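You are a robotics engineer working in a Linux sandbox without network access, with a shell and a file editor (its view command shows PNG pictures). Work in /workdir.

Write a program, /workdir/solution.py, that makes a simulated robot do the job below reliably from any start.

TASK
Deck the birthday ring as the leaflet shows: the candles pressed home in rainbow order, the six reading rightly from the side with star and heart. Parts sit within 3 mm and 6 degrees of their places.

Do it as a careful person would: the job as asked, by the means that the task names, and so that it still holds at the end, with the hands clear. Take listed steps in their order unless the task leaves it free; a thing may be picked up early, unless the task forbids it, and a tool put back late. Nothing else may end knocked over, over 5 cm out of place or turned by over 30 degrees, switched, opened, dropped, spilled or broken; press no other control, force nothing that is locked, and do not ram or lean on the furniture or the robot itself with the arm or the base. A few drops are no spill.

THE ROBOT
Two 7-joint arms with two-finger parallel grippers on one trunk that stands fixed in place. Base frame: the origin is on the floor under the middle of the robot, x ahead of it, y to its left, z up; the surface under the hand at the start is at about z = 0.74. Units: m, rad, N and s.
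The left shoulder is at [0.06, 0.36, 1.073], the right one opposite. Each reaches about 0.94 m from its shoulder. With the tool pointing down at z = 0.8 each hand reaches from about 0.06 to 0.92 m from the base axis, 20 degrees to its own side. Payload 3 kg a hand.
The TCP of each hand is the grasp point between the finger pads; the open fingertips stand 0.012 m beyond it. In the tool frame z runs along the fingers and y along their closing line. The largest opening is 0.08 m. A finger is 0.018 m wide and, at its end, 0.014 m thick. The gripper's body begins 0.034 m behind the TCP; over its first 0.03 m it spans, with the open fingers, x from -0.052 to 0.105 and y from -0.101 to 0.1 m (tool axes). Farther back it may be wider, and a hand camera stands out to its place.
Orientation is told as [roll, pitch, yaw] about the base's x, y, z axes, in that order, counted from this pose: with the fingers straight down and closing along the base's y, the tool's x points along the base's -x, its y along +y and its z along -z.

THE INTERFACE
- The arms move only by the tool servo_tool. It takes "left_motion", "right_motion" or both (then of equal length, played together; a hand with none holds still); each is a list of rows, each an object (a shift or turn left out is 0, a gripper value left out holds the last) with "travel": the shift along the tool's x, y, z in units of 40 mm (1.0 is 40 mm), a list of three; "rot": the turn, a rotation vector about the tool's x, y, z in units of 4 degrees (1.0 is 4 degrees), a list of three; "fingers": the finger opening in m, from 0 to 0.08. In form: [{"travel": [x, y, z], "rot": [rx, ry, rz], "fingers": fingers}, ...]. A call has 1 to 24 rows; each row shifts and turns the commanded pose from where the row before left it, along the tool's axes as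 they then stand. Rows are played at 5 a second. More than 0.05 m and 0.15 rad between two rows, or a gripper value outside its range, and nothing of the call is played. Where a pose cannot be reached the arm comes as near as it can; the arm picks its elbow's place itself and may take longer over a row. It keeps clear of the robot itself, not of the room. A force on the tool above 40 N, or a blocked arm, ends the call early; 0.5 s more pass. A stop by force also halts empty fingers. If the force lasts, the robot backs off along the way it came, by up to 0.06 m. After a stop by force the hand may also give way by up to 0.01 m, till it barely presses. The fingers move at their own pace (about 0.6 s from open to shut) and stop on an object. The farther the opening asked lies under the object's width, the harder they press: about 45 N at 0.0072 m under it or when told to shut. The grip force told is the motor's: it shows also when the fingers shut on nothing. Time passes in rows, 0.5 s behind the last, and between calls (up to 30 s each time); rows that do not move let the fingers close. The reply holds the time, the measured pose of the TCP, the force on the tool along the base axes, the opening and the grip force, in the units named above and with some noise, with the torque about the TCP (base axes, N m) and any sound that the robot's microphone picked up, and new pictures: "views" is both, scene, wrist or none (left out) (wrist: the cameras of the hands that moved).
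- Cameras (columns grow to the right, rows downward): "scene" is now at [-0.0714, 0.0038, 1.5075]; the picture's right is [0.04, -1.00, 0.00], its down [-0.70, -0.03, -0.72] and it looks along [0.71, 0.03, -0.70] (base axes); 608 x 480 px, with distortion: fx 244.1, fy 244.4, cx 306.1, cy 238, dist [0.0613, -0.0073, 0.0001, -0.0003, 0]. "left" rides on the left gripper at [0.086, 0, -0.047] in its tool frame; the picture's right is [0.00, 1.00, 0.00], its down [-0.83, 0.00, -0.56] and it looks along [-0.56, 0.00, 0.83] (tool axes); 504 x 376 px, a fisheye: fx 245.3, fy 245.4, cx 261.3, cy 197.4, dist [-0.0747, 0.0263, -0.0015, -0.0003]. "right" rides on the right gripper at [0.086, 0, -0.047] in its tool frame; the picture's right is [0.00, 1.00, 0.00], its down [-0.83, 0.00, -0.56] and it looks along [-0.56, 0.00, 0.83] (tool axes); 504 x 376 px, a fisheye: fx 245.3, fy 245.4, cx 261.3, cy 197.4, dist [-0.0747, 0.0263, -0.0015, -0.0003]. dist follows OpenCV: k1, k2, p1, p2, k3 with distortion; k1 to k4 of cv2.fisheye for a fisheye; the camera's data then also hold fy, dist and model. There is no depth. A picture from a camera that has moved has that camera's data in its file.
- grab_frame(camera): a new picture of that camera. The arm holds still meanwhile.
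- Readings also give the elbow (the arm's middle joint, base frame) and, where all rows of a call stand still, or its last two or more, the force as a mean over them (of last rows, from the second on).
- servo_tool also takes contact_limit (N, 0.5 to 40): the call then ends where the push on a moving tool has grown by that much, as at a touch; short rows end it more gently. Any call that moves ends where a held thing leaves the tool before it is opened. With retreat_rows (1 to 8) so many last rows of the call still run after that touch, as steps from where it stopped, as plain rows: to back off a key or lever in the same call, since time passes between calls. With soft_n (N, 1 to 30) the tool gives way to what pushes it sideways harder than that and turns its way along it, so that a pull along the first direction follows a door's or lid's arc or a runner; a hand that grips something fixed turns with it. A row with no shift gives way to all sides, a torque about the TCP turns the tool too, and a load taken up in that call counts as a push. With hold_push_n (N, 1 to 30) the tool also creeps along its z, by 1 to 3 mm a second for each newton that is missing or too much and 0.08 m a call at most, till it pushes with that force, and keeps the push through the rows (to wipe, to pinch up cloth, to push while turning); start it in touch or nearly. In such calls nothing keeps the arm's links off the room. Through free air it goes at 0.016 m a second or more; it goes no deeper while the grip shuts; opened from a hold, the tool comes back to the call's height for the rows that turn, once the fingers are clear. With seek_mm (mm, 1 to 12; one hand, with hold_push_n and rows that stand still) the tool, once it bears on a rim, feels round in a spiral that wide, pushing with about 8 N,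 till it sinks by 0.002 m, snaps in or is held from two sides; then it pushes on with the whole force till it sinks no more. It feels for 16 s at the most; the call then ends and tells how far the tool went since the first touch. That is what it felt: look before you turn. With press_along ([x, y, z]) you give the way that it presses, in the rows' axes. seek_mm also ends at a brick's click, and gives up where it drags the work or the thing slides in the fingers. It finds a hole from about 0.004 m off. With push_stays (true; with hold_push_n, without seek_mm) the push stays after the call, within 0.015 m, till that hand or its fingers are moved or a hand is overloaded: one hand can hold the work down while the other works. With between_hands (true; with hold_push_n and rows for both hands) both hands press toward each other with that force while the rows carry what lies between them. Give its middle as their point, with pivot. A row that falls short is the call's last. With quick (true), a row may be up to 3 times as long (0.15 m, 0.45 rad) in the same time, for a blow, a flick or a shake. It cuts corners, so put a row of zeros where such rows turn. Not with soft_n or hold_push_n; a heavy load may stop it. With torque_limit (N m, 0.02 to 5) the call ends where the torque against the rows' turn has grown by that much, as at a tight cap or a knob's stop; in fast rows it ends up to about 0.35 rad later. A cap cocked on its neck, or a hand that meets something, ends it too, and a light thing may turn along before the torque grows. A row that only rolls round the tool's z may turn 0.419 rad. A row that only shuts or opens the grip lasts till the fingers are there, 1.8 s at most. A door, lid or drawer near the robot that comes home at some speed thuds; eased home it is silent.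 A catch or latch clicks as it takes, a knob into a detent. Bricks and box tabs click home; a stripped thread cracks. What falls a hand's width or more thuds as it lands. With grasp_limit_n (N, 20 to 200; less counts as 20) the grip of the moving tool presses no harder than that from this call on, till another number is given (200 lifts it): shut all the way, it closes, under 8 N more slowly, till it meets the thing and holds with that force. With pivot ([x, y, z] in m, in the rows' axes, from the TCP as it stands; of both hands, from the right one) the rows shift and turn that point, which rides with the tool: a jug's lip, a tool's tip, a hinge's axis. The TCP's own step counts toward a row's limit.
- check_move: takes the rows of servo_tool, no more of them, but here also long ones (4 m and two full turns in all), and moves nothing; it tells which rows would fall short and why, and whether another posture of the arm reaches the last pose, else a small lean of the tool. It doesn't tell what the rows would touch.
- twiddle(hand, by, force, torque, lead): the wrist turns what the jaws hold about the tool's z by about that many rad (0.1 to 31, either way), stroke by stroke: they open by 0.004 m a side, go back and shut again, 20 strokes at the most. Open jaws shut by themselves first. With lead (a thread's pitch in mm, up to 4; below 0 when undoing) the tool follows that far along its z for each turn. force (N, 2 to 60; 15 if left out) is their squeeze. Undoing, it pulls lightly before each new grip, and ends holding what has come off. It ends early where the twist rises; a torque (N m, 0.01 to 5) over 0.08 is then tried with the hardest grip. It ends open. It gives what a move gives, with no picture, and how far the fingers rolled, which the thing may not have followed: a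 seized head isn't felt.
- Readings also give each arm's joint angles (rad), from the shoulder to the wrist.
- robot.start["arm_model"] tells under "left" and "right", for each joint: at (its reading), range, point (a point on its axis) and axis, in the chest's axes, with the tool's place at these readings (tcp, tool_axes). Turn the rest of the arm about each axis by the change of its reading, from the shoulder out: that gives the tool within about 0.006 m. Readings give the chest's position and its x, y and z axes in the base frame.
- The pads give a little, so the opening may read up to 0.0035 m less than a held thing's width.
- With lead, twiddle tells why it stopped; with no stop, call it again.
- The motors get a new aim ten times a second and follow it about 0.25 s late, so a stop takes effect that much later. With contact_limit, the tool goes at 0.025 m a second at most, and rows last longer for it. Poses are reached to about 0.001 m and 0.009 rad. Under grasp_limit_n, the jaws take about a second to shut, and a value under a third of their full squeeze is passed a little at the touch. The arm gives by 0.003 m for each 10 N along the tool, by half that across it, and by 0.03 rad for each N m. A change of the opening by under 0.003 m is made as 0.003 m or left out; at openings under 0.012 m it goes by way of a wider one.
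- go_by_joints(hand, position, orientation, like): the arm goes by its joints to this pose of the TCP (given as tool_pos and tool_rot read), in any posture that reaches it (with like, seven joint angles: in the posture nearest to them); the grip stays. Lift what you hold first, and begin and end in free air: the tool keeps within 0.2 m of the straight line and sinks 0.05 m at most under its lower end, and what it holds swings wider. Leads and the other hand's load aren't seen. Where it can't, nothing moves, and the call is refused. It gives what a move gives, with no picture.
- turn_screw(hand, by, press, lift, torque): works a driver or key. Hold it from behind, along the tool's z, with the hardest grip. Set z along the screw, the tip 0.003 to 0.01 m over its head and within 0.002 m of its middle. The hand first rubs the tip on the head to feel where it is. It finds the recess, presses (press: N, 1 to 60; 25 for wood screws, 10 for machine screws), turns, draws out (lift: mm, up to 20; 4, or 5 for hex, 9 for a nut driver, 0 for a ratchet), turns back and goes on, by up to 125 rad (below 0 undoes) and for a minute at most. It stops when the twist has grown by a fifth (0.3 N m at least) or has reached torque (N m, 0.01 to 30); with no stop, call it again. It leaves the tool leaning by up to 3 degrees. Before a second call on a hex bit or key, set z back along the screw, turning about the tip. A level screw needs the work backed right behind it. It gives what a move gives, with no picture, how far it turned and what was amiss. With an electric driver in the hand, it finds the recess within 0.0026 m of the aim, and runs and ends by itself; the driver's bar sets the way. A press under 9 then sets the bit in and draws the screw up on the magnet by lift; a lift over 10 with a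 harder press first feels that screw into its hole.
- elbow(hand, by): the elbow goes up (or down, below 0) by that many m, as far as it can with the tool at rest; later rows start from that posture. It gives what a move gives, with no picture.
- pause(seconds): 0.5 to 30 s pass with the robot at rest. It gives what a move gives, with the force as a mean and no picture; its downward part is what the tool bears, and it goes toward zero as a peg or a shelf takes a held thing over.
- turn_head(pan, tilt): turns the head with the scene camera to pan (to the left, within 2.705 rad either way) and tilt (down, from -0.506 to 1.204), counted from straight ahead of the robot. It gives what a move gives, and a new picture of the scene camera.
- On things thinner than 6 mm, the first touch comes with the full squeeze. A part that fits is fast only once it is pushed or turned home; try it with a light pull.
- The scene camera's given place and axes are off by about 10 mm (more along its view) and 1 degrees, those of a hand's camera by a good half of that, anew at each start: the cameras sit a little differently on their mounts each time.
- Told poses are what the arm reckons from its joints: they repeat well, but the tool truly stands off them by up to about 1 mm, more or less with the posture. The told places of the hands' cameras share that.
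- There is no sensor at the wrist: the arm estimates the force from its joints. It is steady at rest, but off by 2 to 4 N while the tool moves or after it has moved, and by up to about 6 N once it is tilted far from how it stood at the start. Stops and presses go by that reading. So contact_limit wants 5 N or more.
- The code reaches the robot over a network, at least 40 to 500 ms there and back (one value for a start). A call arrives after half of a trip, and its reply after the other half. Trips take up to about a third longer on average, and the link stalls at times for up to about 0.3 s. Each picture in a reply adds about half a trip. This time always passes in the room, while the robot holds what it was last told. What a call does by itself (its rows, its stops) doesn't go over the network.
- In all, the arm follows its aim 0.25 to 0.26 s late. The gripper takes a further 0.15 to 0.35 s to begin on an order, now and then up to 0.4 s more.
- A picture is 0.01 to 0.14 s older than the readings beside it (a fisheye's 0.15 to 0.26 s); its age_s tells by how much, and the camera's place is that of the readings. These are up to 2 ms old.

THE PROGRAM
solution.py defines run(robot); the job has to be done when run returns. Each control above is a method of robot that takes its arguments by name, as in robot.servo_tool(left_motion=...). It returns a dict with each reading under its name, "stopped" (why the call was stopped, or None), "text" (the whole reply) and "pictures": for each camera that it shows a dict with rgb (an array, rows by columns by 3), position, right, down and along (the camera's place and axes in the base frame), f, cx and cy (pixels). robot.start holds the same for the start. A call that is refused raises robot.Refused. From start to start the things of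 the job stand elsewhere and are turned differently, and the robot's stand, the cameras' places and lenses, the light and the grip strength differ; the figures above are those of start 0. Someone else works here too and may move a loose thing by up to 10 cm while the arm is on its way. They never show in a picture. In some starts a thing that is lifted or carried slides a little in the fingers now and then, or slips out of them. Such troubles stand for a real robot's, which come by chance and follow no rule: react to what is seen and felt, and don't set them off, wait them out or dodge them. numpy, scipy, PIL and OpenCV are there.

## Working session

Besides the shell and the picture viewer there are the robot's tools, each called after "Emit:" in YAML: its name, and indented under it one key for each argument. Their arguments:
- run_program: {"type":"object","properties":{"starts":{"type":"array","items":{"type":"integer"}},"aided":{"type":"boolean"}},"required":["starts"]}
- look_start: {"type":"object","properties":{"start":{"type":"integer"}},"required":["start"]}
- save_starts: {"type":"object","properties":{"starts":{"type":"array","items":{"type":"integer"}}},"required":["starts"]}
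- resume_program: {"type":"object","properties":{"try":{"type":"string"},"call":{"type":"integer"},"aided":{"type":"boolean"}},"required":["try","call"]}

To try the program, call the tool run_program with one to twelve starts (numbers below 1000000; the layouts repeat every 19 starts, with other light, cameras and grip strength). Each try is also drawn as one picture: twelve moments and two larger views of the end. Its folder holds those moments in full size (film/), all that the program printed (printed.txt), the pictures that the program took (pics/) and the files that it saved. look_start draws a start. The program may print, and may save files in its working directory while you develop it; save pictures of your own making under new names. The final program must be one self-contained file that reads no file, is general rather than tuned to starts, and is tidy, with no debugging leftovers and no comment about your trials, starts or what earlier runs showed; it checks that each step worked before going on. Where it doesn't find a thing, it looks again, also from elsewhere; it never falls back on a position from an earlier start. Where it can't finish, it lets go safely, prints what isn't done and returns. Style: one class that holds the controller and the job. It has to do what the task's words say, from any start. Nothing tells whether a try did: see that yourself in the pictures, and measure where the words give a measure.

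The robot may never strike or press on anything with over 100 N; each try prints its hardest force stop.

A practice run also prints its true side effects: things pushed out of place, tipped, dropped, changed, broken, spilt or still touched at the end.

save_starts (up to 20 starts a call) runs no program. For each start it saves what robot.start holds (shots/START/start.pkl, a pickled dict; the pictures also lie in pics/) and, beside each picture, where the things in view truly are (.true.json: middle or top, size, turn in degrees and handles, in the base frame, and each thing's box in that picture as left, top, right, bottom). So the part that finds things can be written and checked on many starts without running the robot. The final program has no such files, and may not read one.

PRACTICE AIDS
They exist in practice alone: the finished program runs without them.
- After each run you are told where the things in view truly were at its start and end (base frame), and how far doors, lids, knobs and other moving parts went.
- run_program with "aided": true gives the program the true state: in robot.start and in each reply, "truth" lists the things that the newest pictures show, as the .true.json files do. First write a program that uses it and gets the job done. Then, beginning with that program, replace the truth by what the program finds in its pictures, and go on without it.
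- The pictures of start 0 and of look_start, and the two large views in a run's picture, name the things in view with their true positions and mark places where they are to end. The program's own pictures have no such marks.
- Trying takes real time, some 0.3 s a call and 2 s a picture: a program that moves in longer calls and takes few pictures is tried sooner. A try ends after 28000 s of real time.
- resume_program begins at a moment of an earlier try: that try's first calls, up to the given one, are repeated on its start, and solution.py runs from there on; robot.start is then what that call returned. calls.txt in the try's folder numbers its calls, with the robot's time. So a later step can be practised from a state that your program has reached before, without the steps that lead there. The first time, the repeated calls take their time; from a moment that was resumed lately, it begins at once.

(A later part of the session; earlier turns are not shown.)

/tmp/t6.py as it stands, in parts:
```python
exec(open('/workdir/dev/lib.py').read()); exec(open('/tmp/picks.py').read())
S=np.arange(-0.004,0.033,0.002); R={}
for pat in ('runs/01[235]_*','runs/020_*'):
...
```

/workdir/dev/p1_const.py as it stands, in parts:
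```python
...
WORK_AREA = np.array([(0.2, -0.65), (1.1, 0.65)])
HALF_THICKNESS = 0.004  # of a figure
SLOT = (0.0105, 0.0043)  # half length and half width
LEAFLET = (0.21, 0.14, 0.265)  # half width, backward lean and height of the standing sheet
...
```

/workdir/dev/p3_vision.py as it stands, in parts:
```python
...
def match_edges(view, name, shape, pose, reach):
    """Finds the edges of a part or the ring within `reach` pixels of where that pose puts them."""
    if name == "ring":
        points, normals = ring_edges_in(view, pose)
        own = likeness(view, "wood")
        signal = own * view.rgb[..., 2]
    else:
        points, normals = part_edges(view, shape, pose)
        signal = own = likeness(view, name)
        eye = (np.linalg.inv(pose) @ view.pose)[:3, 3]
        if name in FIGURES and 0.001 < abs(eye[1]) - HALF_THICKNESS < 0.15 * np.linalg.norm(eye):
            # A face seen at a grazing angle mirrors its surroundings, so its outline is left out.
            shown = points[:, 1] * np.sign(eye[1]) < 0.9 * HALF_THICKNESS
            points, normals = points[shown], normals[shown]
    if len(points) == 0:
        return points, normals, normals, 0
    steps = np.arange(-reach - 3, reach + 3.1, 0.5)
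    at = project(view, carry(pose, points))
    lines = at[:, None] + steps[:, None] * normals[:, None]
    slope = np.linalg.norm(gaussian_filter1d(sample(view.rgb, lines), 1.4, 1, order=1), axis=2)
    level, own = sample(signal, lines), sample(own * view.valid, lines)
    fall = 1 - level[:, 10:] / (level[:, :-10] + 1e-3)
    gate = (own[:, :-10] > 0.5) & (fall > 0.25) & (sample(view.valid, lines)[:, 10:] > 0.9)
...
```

```bash
cd /workdir && python3 - <<'EOF'
def sub(f,a,b,n=1):
    s=open(f).read(); assert s.count(a)==n,(f,a,s.count(a)); open(f,'w').write(s.replace(a,b))
f='dev/p3_vision.py'
s=open(f).read(); i=s.index("        eye = (np.linalg.inv(pose)"); j=s.index("    if len(points) == 0:")
open(f,'w').write(s[:i]+s[j:])
sub('dev/p1_const.py','HALF_THICKNESS = 0.004  # of a figure\n','')
EOF
sed -i 's/S=np.arange(-0.004,0.033,0.002)/S=np.arange(0,0.037,0.002)/' /tmp/t6.py; python3 /tmp/t6.py c | cut -c1-120
```

```text
012_start11 green  -0.5,-0.7 m0.53 (-0.1 -0.4 -0.0 m0.76) (-0.1 -0.3 -0.1 m0.73) ( 0.4 -0.4 -0.1 m0.82) 0.2s
012_start11 yellow -0.6, 0.6 m0.68 (-0.2 -0.1 -0.1 m0.75) (-0.5 -0.2 -0.2 m0.77) (-0.2 -0.7 -0.2 m0.73) 0.2s
012_start11 blue   -0.1,-0.1 m0.69 ( 1.3 -0.4 21.9 m0.78) 0.2s
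012_start11 blue    0.7, 0.6 m0.64 (-0.3  0.2 -0.0 m0.78) (-0.6 -0.0  0.2 m0.87) (-0.2 -0.2  0.0 m0.81) 0.2s
012_start11 orange -0.4,-0.5 m0.50 (-0.1  0.1 -0.1 m0.67) ( 0.1  0.1 -0.2 m0.71) ( 0.4  0.2 -0.1 m0.57) 0.2s
012_start11 purple  0.8,-0.2 m0.61 (-0.9  0.3 -0.0 m0.76) (-1.2 -0.2  0.2 m0.92) (-1.1  0.1  0.1 m0.82) 0.3s
012_start11 red    -0.7, 0.1 m0.46 ( 0.2 -0.1 -0.1 m0.63) ( 0.4  0.4 -0.1 m0.59) ( 0.8 -0.2 -0.1 m0.55) 0.2s
/012_start5 green   0.4,-0.2 m0.55 (-0.5  0.4  0.1 m0.82) (-0.6  0.3  0.1 m0.75) (-0.4  0.2  0.1 m0.73) 0.2s
/012_start5 yellow  0.9,-0.9 m0.51 (-1.0  0.3 -0.2 m0.73) (-1.1  0.5 -0.2 m0.75) (-1.0  0.7 -0.1 m0.71) 0.2s
/012_start5 blue    0.2, 0.1 m0.58 (-0.1 -0.0 -0.2 m0.77) (-0.1  0.2 -0.3 m0.82) ( 0.2 -0.2 -0.3 m0.77) 0.2s
/012_start5 orange -0.6,-0.5 m0.59 ( 0.9  0.2 -0.1 m0.75) ( 0.8  0.5 -0.2 m0.78) ( 1.2  0.7 -0.2 m0.70) 0.2s
/012_start5 purple  0.2,-0.3 m0.59 ( 0.0  0.1 -0.1 m0.81) (-0.1  0.4  0.0 m0.82) ( 0.2 -0.1 -0.0 m0.88) 0.2s
/012_start5 red    -1.2, 0.3 m0.56 ( 0.5 -0.3  0.2 m0.79) ( 0.6 -0.1  0.2 m0.74) ( 0.7 -0.2  0.3 m0.69) 0.2s
/013_start0 green  -0.1, 0.0 m0.51 ( 0.0 -0.4 -0.0 m0.90) ( 0.4 -0.3  0.0 m0.84) ( 0.8 -0.6  0.1 m0.86) 0.2s
/013_start0 yellow  0.1, 1.3 m0.64 ( 0.0  0.1  0.0 m0.81) (-0.1  0.5  0.1 m0.88) ( 0.1  0.4  0.1 m0.89) 0.2s
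/013_start0 orange  0.1, 1.8 m0.51 (-0.2  0.3  0.0 m0.71) (-0.2  0.4  0.1 m0.85) (-0.4  0.5  0.3 m0.84) 0.2s
/013_start0 blue   -0.6, 0.2 m0.56 ( 0.4 -0.1  0.1 m0.72) ( 0.2  0.2  0.1 m0.71) ( 0.7  0.1  0.1 m0.74) 0.2s
/013_start0 red    -0.3, 1.8 m0.50 ( 1.0 -0.3 -0.4 m0.66) ( 1.2 -0.6 -0.4 m0.68) ( 1.0 -0.3 -0.2 m0.57) 0.2s
/013_start0 purple  0.6, 0.0 m0.53 (-0.4 -0.0 -0.2 m0.79) (-0.4  0.0 -0.2 m0.72) ( 0.0 -0.1 -0.2 m0.75) 0.2s
/013_start1 green  -0.5, 0.4 m0.68 ( 0.1 -0.1  0.1 m0.81) ( 0.3 -0.2  0.1 m0.88) (-0.3 -0.1 -0.0 m0.82) 0.2s
/013_start1 green  -0.6, 0.3 m0.66 (-0.3 -0.5 -0.0 m0.78) (-0.3 -0.4 -0.0 m0.99) (-0.3 -1.1 -0.1 m0.79) 0.2s
/013_start1 yellow -0.4,-0.1 m0.49 (-0.0  0.4  0.1 m0.68) ( 0.4 -0.2  0.0 m0.79) ( 0.4 -0.2  0.0 m0.68) 0.2s
/013_start1 blue   -0.3,-0.0 m0.51 ( 0.5  0.1 -0.3 m0.86) ( 0.9 -0.2 -0.3 m0.79) ( 0.8 -0.1 -0.2 m0.82) 0.2s
/013_start1 orange  0.2,-0.0 m0.53 (-0.4 -0.3  0.2 m0.77) ( 0.1  0.0  0.1 m0.79) ( 0.1 -0.3 -0.0 m0.70) 0.2s
/013_start1 purple -0.3,-1.2 m0.68 ( 0.9  0.1 -0.4 m0.92) ( 1.2 -0.0 -0.5 m0.90) ( 1.3 -0.0 -0.8 m0.89) 0.3s
/013_start1 red    -0.9, 0.1 m0.58 ( 0.2 -0.2 -0.0 m0.77) ( 0.4  0.2  0.0 m0.75) ( 0.3  0.2 -0.0 m0.69) 0.2s
/013_start4 green  -0.5, 0.3 m0.55 ( 0.3  0.5 -0.0 m0.77) ( 0.2  0.6 -0.1 m0.79) ( 0.6  0.6 -0.1 m0.73) 0.2s
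/013_start4 yellow -0.3,-0.2 m0.65 ( 0.4 -0.2  0.1 m0.75) ( 0.7 -0.2  0.2 m0.65) ( 0.8 -0.0  0.3 m0.62) 0.2s
/013_start4 orange -1.8, 0.1 m0.61 ( 1.2  0.0 -0.5 m0.84) ( 1.4 -0.1 -0.6 m0.83) ( 1.9 -0.6 -0.8 m0.81) 0.2s
/013_start4 blue   -0.0,-0.2 m0.53 (-0.0  0.3 -0.0 m0.71) (-0.1  0.2 -0.0 m0.68) ( 0.3  0.2 -0.0 m0.74) 0.2s
/013_start4 red    -0.3, 0.5 m0.60 ( 8.2  0.1 20.7 m0.84) 0.2s
/013_start4 red    -1.3, 0.2 m0.62 ( 0.4 -0.3  0.1 m0.84) ( 0.5  0.1  0.0 m0.77) ( 0.5 -0.0  0.1 m0.83) 0.2s
/013_start4 purple -0.4, 0.3 m0.52 ( 0.3 -0.1  0.0 m0.76) ( 0.1 -0.2  0.1 m0.67) ( 0.3  0.0  0.1 m0.67) 0.2s
/013_start7 green   0.1,-0.1 m0.61 (-0.0  0.2 -0.2 m0.91) (-0.1  0.2 -0.1 m0.96) ( 0.2  0.2 -0.1 m0.88) 0.2s
/013_start7 yellow -0.5,-0.2 m0.65 ( 0.7 -0.0 -0.2 m0.80) ( 0.9 -0.5 -0.3 m0.84) ( 0.7 -0.6 -0.3 m0.81) 0.2s
/013_start7 blue   -0.0,-0.3 m0.66 (-0.4  0.1 -0.3 m0.74) (-0.1  0.1 -0.4 m0.77) ( 0.0 -0.4 -0.4 m0.85) 0.2s
/013_start7 orange -0.2,-0.0 m0.58 (-0.2 -0.1 -0.0 m0.75) (-0.3  0.0 -0.1 m0.81) (-0.1  0.0  0.1 m0.71) 0.2s
/013_start7 purple -0.1, 0.0 m0.59 (-0.3 -0.5  0.2 m0.82) (-0.3 -0.6  0.2 m0.73) (-0.5 -0.4  0.2 m0.73) 0.2s
/013_start7 red     0.1,-0.2 m0.61 (-0.4 -0.2 -0.1 m0.79) (-0.5 -0.1 -0.1 m0.76) ( 0.0 -0.1 -0.0 m0.76) 0.2s
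/013_start8 green  -0.3, 0.3 m0.76 ( 0.6  0.0 -0.0 m1.09) ( 0.5 -0.1  0.0 m0.90) ( 0.6  0.0 -0.0 m0.87) 0.2s
/013_start8 yellow -0.9, 0.5 m0.73 ( 0.5 -0.1 -0.3 m0.84) ( 0.4 -0.6 -0.2 m0.86) ( 0.7 -0.0 -0.2 m0.79) 0.2s
/013_start8 orange -0.5, 0.4 m0.68 (12.4  0.2 33.8 m0.59) 0.2s
/013_start8 orange -0.8, 0.9 m0.72 ( 1.3 -0.2 -0.5 m0.86) ( 1.7 -0.5 -0.4 m0.89) ( 1.4 -0.5 -0.4 m0.83) 0.2s
/013_start8 blue   -0.8, 0.1 m0.64 ( 0.6 -0.1  0.1 m0.81) ( 0.4 -0.1  0.1 m0.80) ( 0.8  0.2  0.0 m0.83) 0.2s
/013_start8 red    -0.8, 1.3 m0.72 ( 0.7  0.1 -0.3 m0.84) ( 1.2  0.2 -0.3 m0.84) ( 1.1 -0.1 -0.3 m0.86) 0.2s
/013_start8 purple -0.5,-0.3 m0.61 ( 0.2  0.1 -0.0 m0.83) (-0.0 -0.2 -0.0 m0.80) (-0.0  0.0 -0.1 m0.80) 0.2s
015_start14 green  -0.1,-0.1 m0.58 (-0.0  0.2 -0.2 m0.78) (-0.2  0.2 -0.2 m0.86) ( 0.2  0.0 -0.1 m0.80) 0.2s
015_start14 yellow -0.0,-0.2 m0.64 ( 0.2  0.5  0.1 m0.82) ( 0.3  0.3  0.1 m0.81) ( 0.5  0.1  0.1 m0.72) 0.2s
015_start14 blue   -0.3, 0.3 m0.59 (-0.0  0.0 -0.1 m0.76) (-0.0 -0.4 -0.1 m0.76) ( 0.2  0.0 -0.2 m0.78) 0.2s
015_start14 orange -0.6,-0.4 m0.58 ( 0.5  0.2 -0.1 m0.75) ( 0.7 -0.0 -0.1 m0.66) ( 1.0  0.3 -0.2 m0.65) 0.2s
015_start14 purple -0.1, 0.3 m0.57 (-0.2 -0.1  0.0 m0.79) (-0.5 -0.1 -0.0 m0.70) ( 0.1 -0.5  0.0 m0.85) 0.2s
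015_start14 red    -0.6, 0.2 m0.56 ( 0.0 -0.2 -0.1 m0.70) ( 0.1  0.1 -0.0 m0.72) ( 0.5  0.2 -0.2 m0.66) 0.2s
/020_start1 green  -0.5, 0.2 m0.72 (-0.3  0.1 -0.1 m0.84) ( 0.1  0.5 -0.1 m0.92) ( 0.1 -0.0 -0.4 m0.84) 0.2s
/020_start1 green  -0.2,-0.8 m0.57 (-0.4 -0.4  0.1 m0.86) (-0.5 -0.3  0.0 m0.91) (-0.4 -0.2  0.0 m0.84) 0.2s
/020_start1 yellow -0.5,-0.1 m0.48 (-0.2  0.1  0.1 m0.61) ( 0.1 -0.2 -0.1 m0.71) ( 0.0 -0.3 -0.2 m0.68) 0.2s
/020_start1 blue    0.2,-0.3 m0.48 ( 0.1 -0.1  0.1 m0.89) ( 0.2 -0.3  0.0 m0.79) ( 0.2 -0.4 -0.1 m0.74) 0.2s
/020_start1 orange -0.5,-0.2 m0.55 ( 0.5  0.1 -0.0 m0.76) ( 0.5  0.7 -0.2 m0.77) ( 0.8  0.3 -0.1 m0.66) 0.2s
/020_start1 purple -0.3,-0.7 m0.61 ( 0.7  0.1 -0.2 m0.92) ( 1.0 -0.1 -0.5 m0.86) ( 1.1 -0.2 -0.5 m0.96) 0.2s
/020_start1 red    -0.5, 0.9 m0.61 (-0.1  0.1  0.0 m0.76) ( 0.1 -0.4 -0.0 m0.75) ( 0.3 -0.4  0.0 m0.73) 0.2s
020_start10 green  -0.5, 0.1 m0.75 ( 0.1  0.4  0.1 m1.12) (-0.4 -0.4  0.1 m0.82) (-0.2 -0.3  0.2 m0.99) 0.2s
020_start10 yellow  0.1, 0.5 m0.65 ( 0.2  0.1  0.1 m0.78) ( 0.1 -0.0  0.0 m0.84) ( 0.5  0.1  0.2 m0.79) 0.2s
020_start10 blue   -0.6, 0.3 m0.61 ( 0.4 -0.0 -0.1 m0.80) ( 0.4 -0.3 -0.1 m0.76) ( 0.7 -0.4 -0.1 m0.80) 0.2s
020_start10 orange -0.8,-0.3 m0.65 ( 0.6 -0.1  0.0 m0.81) ( 0.8  0.2 -0.1 m0.82) ( 1.2 -0.0 -0.1 m0.67) 0.2s
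020_start10 purple -0.3, 0.1 m0.64 ( 0.0  0.3 -0.1 m0.75) (-0.0  0.5 -0.1 m0.85) ( 0.3  0.4 -0.1 m0.82) 0.2s
020_start10 red    -0.7, 0.5 m0.61 ( 0.5 -0.0 -0.1 m0.78) ( 0.5 -0.1 -0.2 m0.83) ( 0.8 -0.1 -0.1 m0.77) 0.2s
/020_start3 green  -1.2, 0.4 m0.73 ( 0.2 -0.2 -0.1 m0.91) ( 0.7  0.0 -0.2 m0.82) ( 0.4  0.1 -0.1 m0.84) 0.2s
/020_start3 yellow -0.6,-0.0 m0.70 ( 0.0 -0.1 -0.1 m0.87) ( 0.2  0.3 -0.2 m0.87) ( 0.6  0.1 -0.1 m0.84) 0.2s
/020_start3 blue   -1.0, 0.1 m0.72 ( 0.4 -0.1 -0.1 m0.86) ( 0.5 -0.4 -0.1 m0.85) ( 0.1 -0.5 -0.3 m0.83) 0.2s
/020_start3 orange -0.8,-1.1 m0.72 ( 0.4  0.1 -0.0 m0.83) ( 0.4  0.3 -0.2 m0.86) ( 0.5  0.7 -0.2 m0.81) 0.2s
/020_start3 purple -0.7,-0.6 m0.68 ( 0.8 -0.1  0.2 m0.94) ( 0.2 -0.1  0.1 m0.87) ( 0.3  0.1  0.2 m0.85) 0.2s
/020_start3 red    -1.3,-0.2 m0.73 ( 0.6 -0.2  0.1 m0.86) ( 0.9  0.4  0.1 m0.79) ( 0.8  0.6 -0.1 m0.71) 0.2s
/020_start6 green  -1.3, 0.0 m0.60 ( 1.2  0.1  0.1 m0.81) ( 0.9  0.1 -0.0 m0.86) ( 1.2  0.5 -0.2 m0.78) 0.2s
/020_start6 yellow -0.5, 0.1 m0.63 ( 0.8 -0.3  0.0 m0.76) ( 0.0  0.0 -0.0 m0.80) ( 0.8  0.1 -0.1 m0.74) 0.2s
/020_start6 blue   -1.2, 0.7 m0.66 ( 1.0  0.1 -0.0 m0.81) ( 0.9 -0.1 -0.1 m0.76) ( 1.2  0.2 -0.1 m0.77) 0.2s
/020_start6 orange -0.8, 0.2 m0.58 ( 0.0 -0.2 -0.1 m0.60) ( 0.0 -0.3 -0.1 m0.76) ( 0.2  0.6 -0.2 m0.63) 0.3s
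/020_start6 purple -0.7, 0.4 m0.62 ( 0.4 -0.0  0.0 m0.80) ( 0.4  0.1 -0.0 m0.77) ( 0.5  0.2 -0.1 m0.78) 0.3s
/020_start6 red    -1.1, 1.1 m0.63 ( 0.5 -0.3  0.1 m0.78) (-0.0 -0.4 -0.0 m0.77) ( 0.3 -0.4 -0.0 m0.71) 0.3s
/020_start9 green  -0.5,-0.2 m0.63 ( 0.5  0.5 -0.1 m0.83) ( 0.3  1.5 -0.0 m0.97) ( 0.7  1.4  0.0 m0.87) 0.3s
/020_start9 yellow  0.2,-0.8 m0.52 (-0.7 -0.1 -0.1 m0.65) (-0.9  0.4 -0.1 m0.58) (-0.2  0.3 -0.2 m0.56) 0.3s
/020_start9 blue   -0.5, 0.3 m0.65 ( 0.4 -0.3 -0.1 m0.76) ( 0.4  0.1 -0.1 m0.83) ( 0.6 -0.1 -0.2 m0.81) 0.3s
/020_start9 orange  0.5,-0.1 m0.37 (-0.8 -0.1 -0.0 m0.44) (-0.9  0.5 -0.0 m0.69) (-0.6  0.6 -0.0 m0.51) 0.2s
/020_start9 purple -0.3, 0.1 m0.52 ( 0.1 -0.0 -0.0 m0.81) ( 0.3  0.1 -0.0 m0.77) ( 0.5  0.0 -0.0 m0.74) 0.2s
/020_start9 red    -0.7,-1.2 m0.51 (-0.1 -0.0  0.0 m0.59) ( 0.2 -0.5  0.0 m0.66) ( 0.4 -0.0  0.1 m0.63) 0.2s
1 0.3751691432743843
```

```bash
cd /workdir && ls shots | head -30 | tr '\n' ' '; python3 - <<'EOF'
import json,glob
f=sorted(glob.glob('shots/*/**/*scene*.true.json',recursive=True))
T=json.load(open(f[0])); T=T if isinstance(T,list) else T.get('things',T)
for t in T: print({k:v for k,v in t.items() if k not in('box',)})
EOF
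cat dev/plantest.py dev/layouts.py; python3 - <<'EOF'
import pickle
L=pickle.load(open('/workdir/runs/020_start3/log.pkl','rb'))
print(L[14]['reply']['text'][:1500])
EOF
```

```text
0 1 10 11 12 13 14 15 16 17 18 2 3 4 5 6 7 8 9 {'name': 'birthday ring', 'centre': [0.744, 0.133, 0.753], 'size': [0.255, 0.251, 0.026], 'yaw': -171.0, 'tilt': 0, 'foot_top_z': [0.74, 0.766]}
{'name': 'number six', 'centre': [0.791, 0.413, 0.801], 'size': [0.05, 0.008, 0.102], 'yaw': -3.0, 'tilt': 0, 'foot_top_z': [0.75, 0.852]}
{'name': 'wooden star', 'centre': [0.788, 0.363, 0.785], 'size': [0.051, 0.008, 0.071], 'yaw': -3.0, 'tilt': 0, 'foot_top_z': [0.75, 0.821]}
{'name': 'wooden heart', 'centre': [0.794, 0.463, 0.783], 'size': [0.054, 0.008, 0.066], 'yaw': -3.0, 'tilt': 0, 'foot_top_z': [0.75, 0.816]}
{'name': 'birthday candle', 'centre': [0.734, -0.168, 0.797], 'size': [0.015, 0.015, 0.095], 'yaw': -86.0, 'tilt': 0, 'foot_top_z': [0.75, 0.845]}
{'name': 'birthday candle', 'centre': [0.677, -0.221, 0.797], 'size': [0.015, 0.015, 0.095], 'yaw': -86.0, 'tilt': 0, 'foot_top_z': [0.75, 0.845]}
{'name': 'birthday candle', 'centre': [0.671, -0.122, 0.797], 'size': [0.015, 0.015, 0.095], 'yaw': -86.0, 'tilt': 0, 'foot_top_z': [0.75, 0.845]}
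{'name': 'birthday candle', 'centre': [0.737, -0.218, 0.797], 'size': [0.015, 0.015, 0.095], 'yaw': -86.0, 'tilt': 0, 'foot_top_z': [0.75, 0.845]}
{'name': 'birthday candle', 'centre': [0.674, -0.172, 0.797], 'size': [0.015, 0.015, 0.095], 'yaw': -86.0, 'tilt': 0, 'foot_top_z': [0.75, 0.845]}
{'name': 'birthday candle', 'centre': [0.731, -0.118, 0.797], 'size': [0.015, 0.015, 0.095], 'yaw': -86.0, 'tilt': 0, 'foot_top_z': [0.75, 0.845]}
{'name': 'candle block', 'centre': [0.704, -0.17, 0.754], 'size': [0.15, 0.11, 0.028], 'yaw': -86.0, 'tilt': 0, 'foot_top_z': [0.74, 0.768]}
{'name': 'figure holder', 'centre': [0.791, 0.413, 0.753], 'size': [0.16, 0.09, 0.026], 'yaw': -93.0, 'tilt': 0, 'foot_top_z': [0.74, 0.766]}
exec(open('/workdir/dev/lib.py').read())
W=pickle.load(open('dev/worlds.pkl','rb'))
for f in sorted(glob.glob('runs/01[0-9]_*/log.pkl')+glob.glob('runs/0[2-9][0-9]_*/log.pkl')) if 'u' in sys.argv else []:
    i=int(f.split('start')[1].split('/')[0])%19
    try: W[i]=(W[i][0],pickle.load(open(f,'rb'))[12]['leaflet'],W[i][2])
    except Exception: pass
for i in range(19):
    b=layout(i)
    if 'leaflet' in b:
        y=np.radians(b['leaflet']['yaw']+90); c=b['leaflet']['centre']; W[i]=(W[i][0],pose_at([c[0]-.0975*np.cos(y),c[1]-.0975*np.sin(y),0],y),W[i][2])
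pickle.dump(W,open('dev/worlds.pkl','wb'))
for i,(ring,l,parts) in W.items():
    d=RingDecker(SimpleNamespace(start={})); d.ring,d.leaflet,d.parts=ring,l,dict(parts); o=f'{i}'; t0=time.time(); skip=set()
    d.stands=[stand_balls(n,p) for n,p in parts.items()]
    for names in STEPS:
        for _ in range(5):
            plans={n:d.plan(n) for n in names if not d.is_home(n) and n not in skip}
            if not plans: break
            n=max(plans,key=lambda p:round(min(plans[p].cost,99)/RELAY_COST)); p=plans[n]
            if p.cost==np.inf: o+=f' {n} NONE'; skip.add(n); continue
            tool=ring@p.seat@p.grip; d.seats[n]=p.seat; d.set_ring(ring)
            o+=f" {n[:3]}{'>'+p.place if p.place!=n else ''} {p.hand[0]}{-np.degrees(np.arcsin(tool[2,0])):.0f}"+(f"(c{p.cost:.1f} s{arm_state(p.hand,tool)[0]:.3f})" if p.cost>2.5 else '')
    print(o.replace('-0',''),round(time.time()-t0,1))
import json, numpy as np
COL=['red','orange','yellow','green','blue','purple']
ANG=dict(six=90,yellow=130,orange=170,red=210,star=250,heart=290,purple=330,blue=10,green=50)
def layout(i):
    best={}
    for c in ('scene','left','right'):
        t=json.load(open(f'/workdir/shots/{i}/pics/000_{c}.true.json'))['things']
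        cs=[x for x in t if x['name']=='birthday candle']
        if len(cs)==6: best.update(zip(COL,cs))
        for x in t:
            k={'birthday ring':'ring','number six':'six','wooden star':'star','wooden heart':'heart','candle block':'block','figure holder':'holder','leaflet':'leaflet'}.get(x['name'])
            if k: best[k]=x
    return best
if __name__=='__main__':
  SH=dict(L=np.array([0.06,0.36]),R=np.array([0.06,-0.36]))
  for i in range(19):
    b=layout(i); r=b['ring']; out=[]
    for k,a in ANG.items():
        w=np.radians(a+r['yaw']); q=np.array(r['centre'][:2])+0.102*np.array([np.cos(w),np.sin(w)])
        p=np.array(b[k]['centre'][:2])
        d={h:(np.linalg.norm(p-s),np.linalg.norm(q-s)) for h,s in SH.items()}
        h=min(d,key=lambda h:max(d[h]))
        if max(d[h])>0.785: out.append(f"{k} L{d['L'][0]:.3f}/{d['L'][1]:.3f} R{d['R'][0]:.3f}/{d['R'][1]:.3f}")
    print(i,r['centre'][:2],r['yaw'],b.get('leaflet',{}).get('centre'),'\n     '+'\n     '.join(out) if out else '')
clock: 85.0
left_tool_pos: [0.3595, 0.5596, 1.0606]
left_tool_rot: [-0.002, -0.004, 0.297]
left_wrist_force: [0.6, 3.2, 1.5]
left_mean force: [0.6, 3.12, 1.54]
left_wrist_torque: [-0.37, 0.21, 0.02]
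left_width: 0.0799
left_gripper_force: 0.1
left_joint angles: [-0.084, -0.649, -0.471, 2.649, -0.311, 1.101, -0.03]
left_elbow: [-0.0751, 0.386, 1.3689]
right_tool_pos: [0.5412, 0.2522, 0.9601]
right_tool_rot: [0.005, -0.091, -0.415]
right_wrist_force: [0.1, 2.6, -2.1]
right_mean force: [0.23, 2.6, -2.22]
right_wrist_torque: [-0.31, -0.19, -0.22]
right_width: 0.0081
right_gripper_force: 22.3
right_joint angles: [0.742, 0.901, 0.323, 1.019, -0.358, 1.243, 1.473]
right_elbow: [0.2611, -0.1408, 1.2081]
right joints allow a turn about the tool's z of: [0.698, -5.236]
chest position: [0.0001, 0.0003, 1.073]
chest axes: [[1.0, 0.0, 0.0], [0.0, 1.0, 0.0], [0.0, 0.0, 1.0]]
head pan, tilt: [-0.106, 0.86]
```

View /workdir/runs/020_start3/film.png

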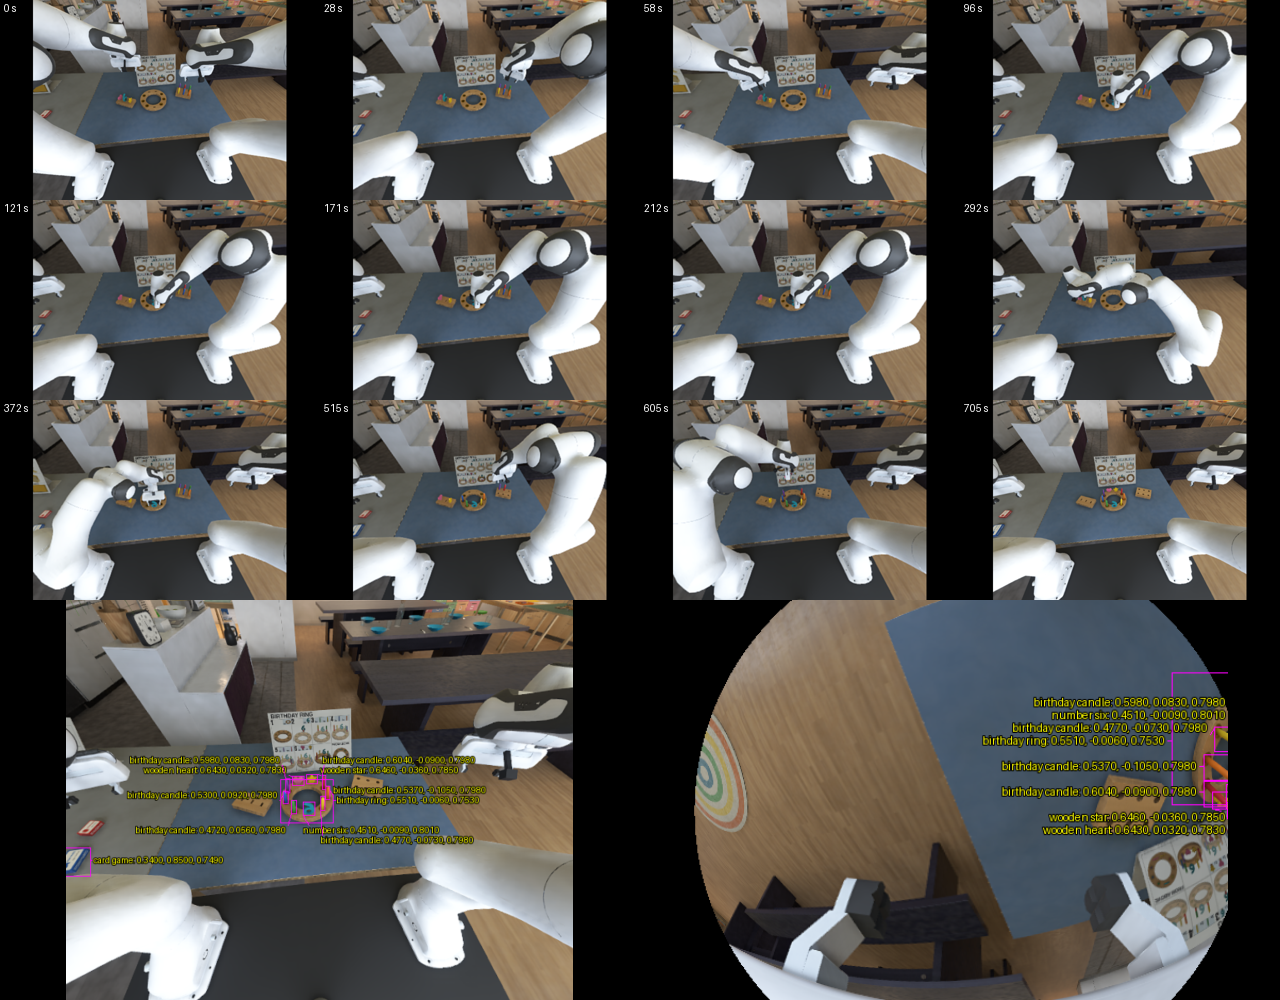

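```bash
cd /workdir && wc -l dev/p*.py && cat dev/build.sh && cat dev/p1_const.py && cat dev/p2_geom.py
```

```text
   63 dev/p1_const.py
  154 dev/p2_geom.py
  345 dev/p3_vision.py
  188 dev/p4_arm.py
  503 dev/p5_job.py
   23 dev/plantest.py
 1276 total
cd /workdir; cat dev/p[1-5]_*.py > solution.py; [ "$1" = final ] || cat dev/debug.py >> solution.py; python3 -m py_compile solution.py; wc -l solution.py
"""Decks the birthday ring: six, candles, heart and star, in the leaflet's order.

Poses are 4 x 4 matrices in the base frame, lengths are in metres. A part's frame lies at
the middle of its foot, with z up along it and x across a figure's face. The ring's frame
lies at the middle of its top, with y toward the six.
"""
from types import SimpleNamespace

import cv2
import numpy as np
from scipy.ndimage import gaussian_filter1d
from scipy.spatial.transform import Rotation

HANDS = ("left", "right")
CANDLES = ("red", "orange", "yellow", "green", "blue", "purple")
FIGURES = ("six", "star", "heart")
STEPS = (("six",), ("green", "yellow"), ("blue", "orange"), ("purple", "red"), ("heart", "star"))
# Each part's place, as its angle round the ring in degrees.
PLACES = {"six": 90, "green": 50, "yellow": 130, "blue": 10, "orange": 170,
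          "purple": 330, "red": 210, "heart": 290, "star": 250}

TABLE = 0.74
RING_TOP = TABLE + 0.026
FOOT = TABLE + 0.010  # height of a part's foot, in the ring as in its stand
RING_OUTER, RING_INNER, RING_PLACES, BRASS = 0.126, 0.074, 0.100, 0.0168
WORK_AREA = np.array([(0.2, -0.65), (1.1, 0.65)])
SLOT = (0.0105, 0.0043)  # half length and half width
LEAFLET = (0.21, 0.14, 0.265)  # half width, backward lean and height of the standing sheet
LEAFLET_PROP = 0.193  # how far behind its lower edge the prop stands

# Chroma (red against blue, green against both) of each material, in light and in shade.
CHROMA = {
    "red": [(0.43, -0.26), (0.52, -0.28)], "orange": [(0.44, -0.02), (0.53, -0.07)],
    "yellow": [(0.31, 0.17), (0.42, 0.14)], "green": [(0.0, 0.30), (0.07, 0.28)],
    "blue": [(-0.41, -0.07), (-0.30, -0.06)], "purple": [(-0.16, -0.20), (-0.04, -0.17)],
    "six": [(-0.33, 0.14), (-0.21, 0.15)], "heart": [(0.11, -0.16), (0.20, -0.19)],
    "wood": [(0.19, 0.02), (0.27, 0.02)], "cloth": [(-0.08, 0.02), (-0.15, -0.01)],
    "grey": [(0.01, 0.0)],
}
CHROMA_BINS = 128

SHOULDERS = {"left": np.array([0.06, 0.36, 1.073]), "right": np.array([0.06, -0.36, 1.073])}
SIDE = {"left": 1, "right": -1}
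FLANGE, WRIST_OFFSET = 0.207, 0.088  # from the TCP back to the last joint, and on to the wrist
STRETCH = 0.712  # farthest use of the wrist from the shoulder
SPIN_MIDDLE, SPIN_RANGE = -0.785, 2.6  # usable travel of the last joint
ARM_STIFFNESS = 1800  # N/m
FINGERS_DOWN = np.diag([-1.0, 1.0, -1.0, 1.0])
TRAVEL_HEIGHT = 0.96  # of the TCP, so that a held part clears the standing ones
ABOVE_PARTS = TABLE + 0.124
OPENING = 0.032
RELAY_COST = 3.0  # of passing a part from hand to hand by way of a free place in the ring
HOVER = 0.021  # of a part over its seat, from where it is lowered with care
# Where to try next when a part meets a rim: toward the hand's camera and across, in mm.
NUDGES = ((0, 0), (0, 0), (1.5, 0), (-1.5, 0), (0, 1.2), (0, -1.2), (3, 0), (-3, 0),
          (2, 1.6), (-2, -1.6), (2, -1.6), (-2, 1.6))
# Where a part is gripped: on solid wood or wax, since the pads can catch in an opening.
GRIP_POINT = {**dict.fromkeys(CANDLES, (0, 0, 0.072)), "six": (-0.007, 0, 0.078),
              "star": (0, 0, 0.056), "heart": (0, 0, 0.055)}
# How far from its foot a lying figure is gripped by its edges.
WAIST = {"six": 0.045, "star": 0.052, "heart": 0.051}


def pose_at(position=(0, 0, 0), yaw=0.0):
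    pose = np.eye(4)
    pose[:2, :2] = [[np.cos(yaw), -np.sin(yaw)], [np.sin(yaw), np.cos(yaw)]]
    pose[:3, 3] = position
    return pose


def twist(x):
    """The pose of a shift x[:3] and a rotation vector x[3:6]."""
    pose = pose_at(x[:3])
    pose[:3, :3] = cv2.Rodrigues(np.array(x[3:6], float))[0]
    return pose


def shifted(pose, by):
    return pose_at(by) @ pose


def carry(pose, points):
    return np.asarray(points) @ pose[:3, :3].T + pose[:3, 3]


def yaw_of(pose):
    return np.arctan2(pose[1, 0], pose[0, 0])


def lean_of(pose):
    return np.arccos(np.clip(pose[2, 2], -1, 1))


def turn_between(a, b):
    """The rotation vector from pose a to pose b, in a's axes."""
    return Rotation.from_matrix(a[:3, :3].T @ b[:3, :3]).as_rotvec()


def distance(a, b):
    return np.linalg.norm(a[:3, 3] - b[:3, 3])


def circle(radius, count, start=0.0, end=2 * np.pi, closed=False):
    angles = np.linspace(start, end, count, endpoint=closed)
    return radius * np.c_[np.cos(angles), np.sin(angles), np.zeros(count)]


def place_of(name):
    """A part's pose in the ring's frame when it is home."""
    angle = np.radians(PLACES[name])
    return pose_at([RING_PLACES * np.cos(angle), RING_PLACES * np.sin(angle), FOOT - RING_TOP])


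def symmetries(name):
    """The turns about its own axis that leave a part looking the same."""
    count = 24 if name in CANDLES else 1 if name == "six" else 2
    return [pose_at(yaw=2 * np.pi * i / count) for i in range(count)]


def agrees(name, pose, due, within=0.003):
    """Whether a part is that near to where it is due, and turned from it by under 6 degrees."""
    turn = min((turn_between(due @ same, pose) for same in symmetries(name)), key=np.linalg.norm)
    turn = turn[:2] if name in CANDLES else turn
    middle = pose_at([0, 0, 0.04])
    return distance(pose @ middle, due @ middle) < within and np.linalg.norm(turn) < np.radians(6)


def lies(pose):
    return lean_of(pose) > 0.8


def standing_postures(name):
    count = 24 // len(symmetries(name))
    return [pose_at([0, 0, FOOT], np.radians(15 * i)) for i in range(count)]


def lying_postures(name, level=TABLE):
    if name in CANDLES:
        sides = [twist([0, 0, level + 0.0075, 0, np.pi / 2, 0])]
    else:
        sides = [twist([0, 0, level + 0.004, side * np.pi / 2, 0, 0])
                 for side in ((1, -1) if name == "six" else (1,))]
    return [pose_at(yaw=np.radians(15 * i)) @ side for side in sides for i in range(24)]


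def shape_of(name, pose):
    return (FREE_SHAPES if lies(pose) else SEATED_SHAPES)[name]


def candle_shape(seated):
    """What shows of a candle, as convex pieces; its profile is given as height and radius in mm."""
    foot = [(16.2, 7.5)] if seated else [(0, 4.5), (0.4, 6), (1.5, 7.1), (3, 7.5)]
    pieces = [foot + [(35, 7.5)], [(35, 7.5), (60, 7.5)],
              [(60, 7.5), (84, 7.5), (89, 6.6), (92, 4.6), (95, 1.3)]]
    return [np.vstack([circle(radius, 24) + [0, 0, height] for height, radius in piece]) / 1000
            for piece in pieces]


def figure_shape(name):
    """The painted part of a figure, as convex pieces; its outline is given in mm."""
    def arc(x, z, radius, start, end, count):
        return circle(radius, count, np.radians(start), np.radians(end), True)[:, :2] + [x, z]

    outlines = [[(-10, 18), (10, 18), (10, 30), (-10, 30)]]
    if name == "six":
        outlines += [np.vstack([arc(0, 45, 25, a, a + 30, 4), arc(0, 45, 11, a, a + 30, 2)])
                     for a in range(0, 360, 30)]
        spine = [(-18, 45), (-17.5, 56), (-14.3, 68), (-8.3, 79), (0.3, 88.2), (12, 95)]
        dots = [arc(x, z, 7, 0, 342, 20) for x, z in spine]
        outlines += [np.vstack(pair) for pair in zip(dots, dots[1:])]
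    elif name == "heart":
        half = np.vstack([arc(12, 51.3, 15, -40, 143, 16), [(0, 27), (10, 27)]])
        outlines += [half, half * [-1, 1]]
    else:
        tips, notches = arc(0, 44, 27, 90, 378, 5), arc(0, 44, 14, 54, 414, 6)
        outlines += [[tips[i], notches[i], (0, 44), notches[i + 1]] for i in range(5)]
    return [np.array([(x, y, z) for y in (-4, 4) for x, z in outline]) / 1000
            for outline in outlines]


def ring_edges():
    """Points on the edges of the ring's top, the way off the wood at each, and which are rims."""
    out = circle(1, 120)
    points, ways = [out * RING_OUTER, out * RING_INNER], [out, -out]
    for name in PLACES:
        middle = place_of(name)[:3, 3] * [1, 1, 0]
        if name in CANDLES:
            points.append(middle + circle(BRASS, 28) + [0, 0, 0.0006])
            ways.append(-circle(1, 28))
        else:
            for side in (-1, 1):
                points.append([middle + [t * SLOT[0], side * SLOT[1], 0]
                               for t in np.linspace(-0.7, 0.7, 6)])
                ways.append([(0, -side, 0)] * 6)
    points = np.vstack(points)
    return points, np.vstack(ways), np.arange(len(points)) < 2 * len(out)


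def chroma_tables():
    """For each material, how likely it is at each quantised chroma."""
    axis = np.linspace(-0.8, 0.8, CHROMA_BINS)
    x, y = np.meshgrid(axis, axis, indexing="ij")
    weights = {name: sum(np.exp(-((x - a) ** 2 + (y - b) ** 2) / (2 * 0.06 ** 2)) for a, b in tones)
               for name, tones in CHROMA.items()}
    total = sum(weights.values()) + 1e-4
    tables = {name: (w / total).astype(np.float32).ravel() for name, w in weights.items()}
    tables["star"] = tables["yellow"]
    tables["painted"] = sum(tables[name] for name in PLACES if name != "star")
    return tables


FREE_SHAPES = {name: candle_shape(False) if name in CANDLES else figure_shape(name) for name in PLACES}
SEATED_SHAPES = {**FREE_SHAPES, **{name: candle_shape(True) for name in CANDLES}}
RING_POINTS, RING_WAYS, RING_RIMS = ring_edges()
LIKELIHOOD = chroma_tables()
```

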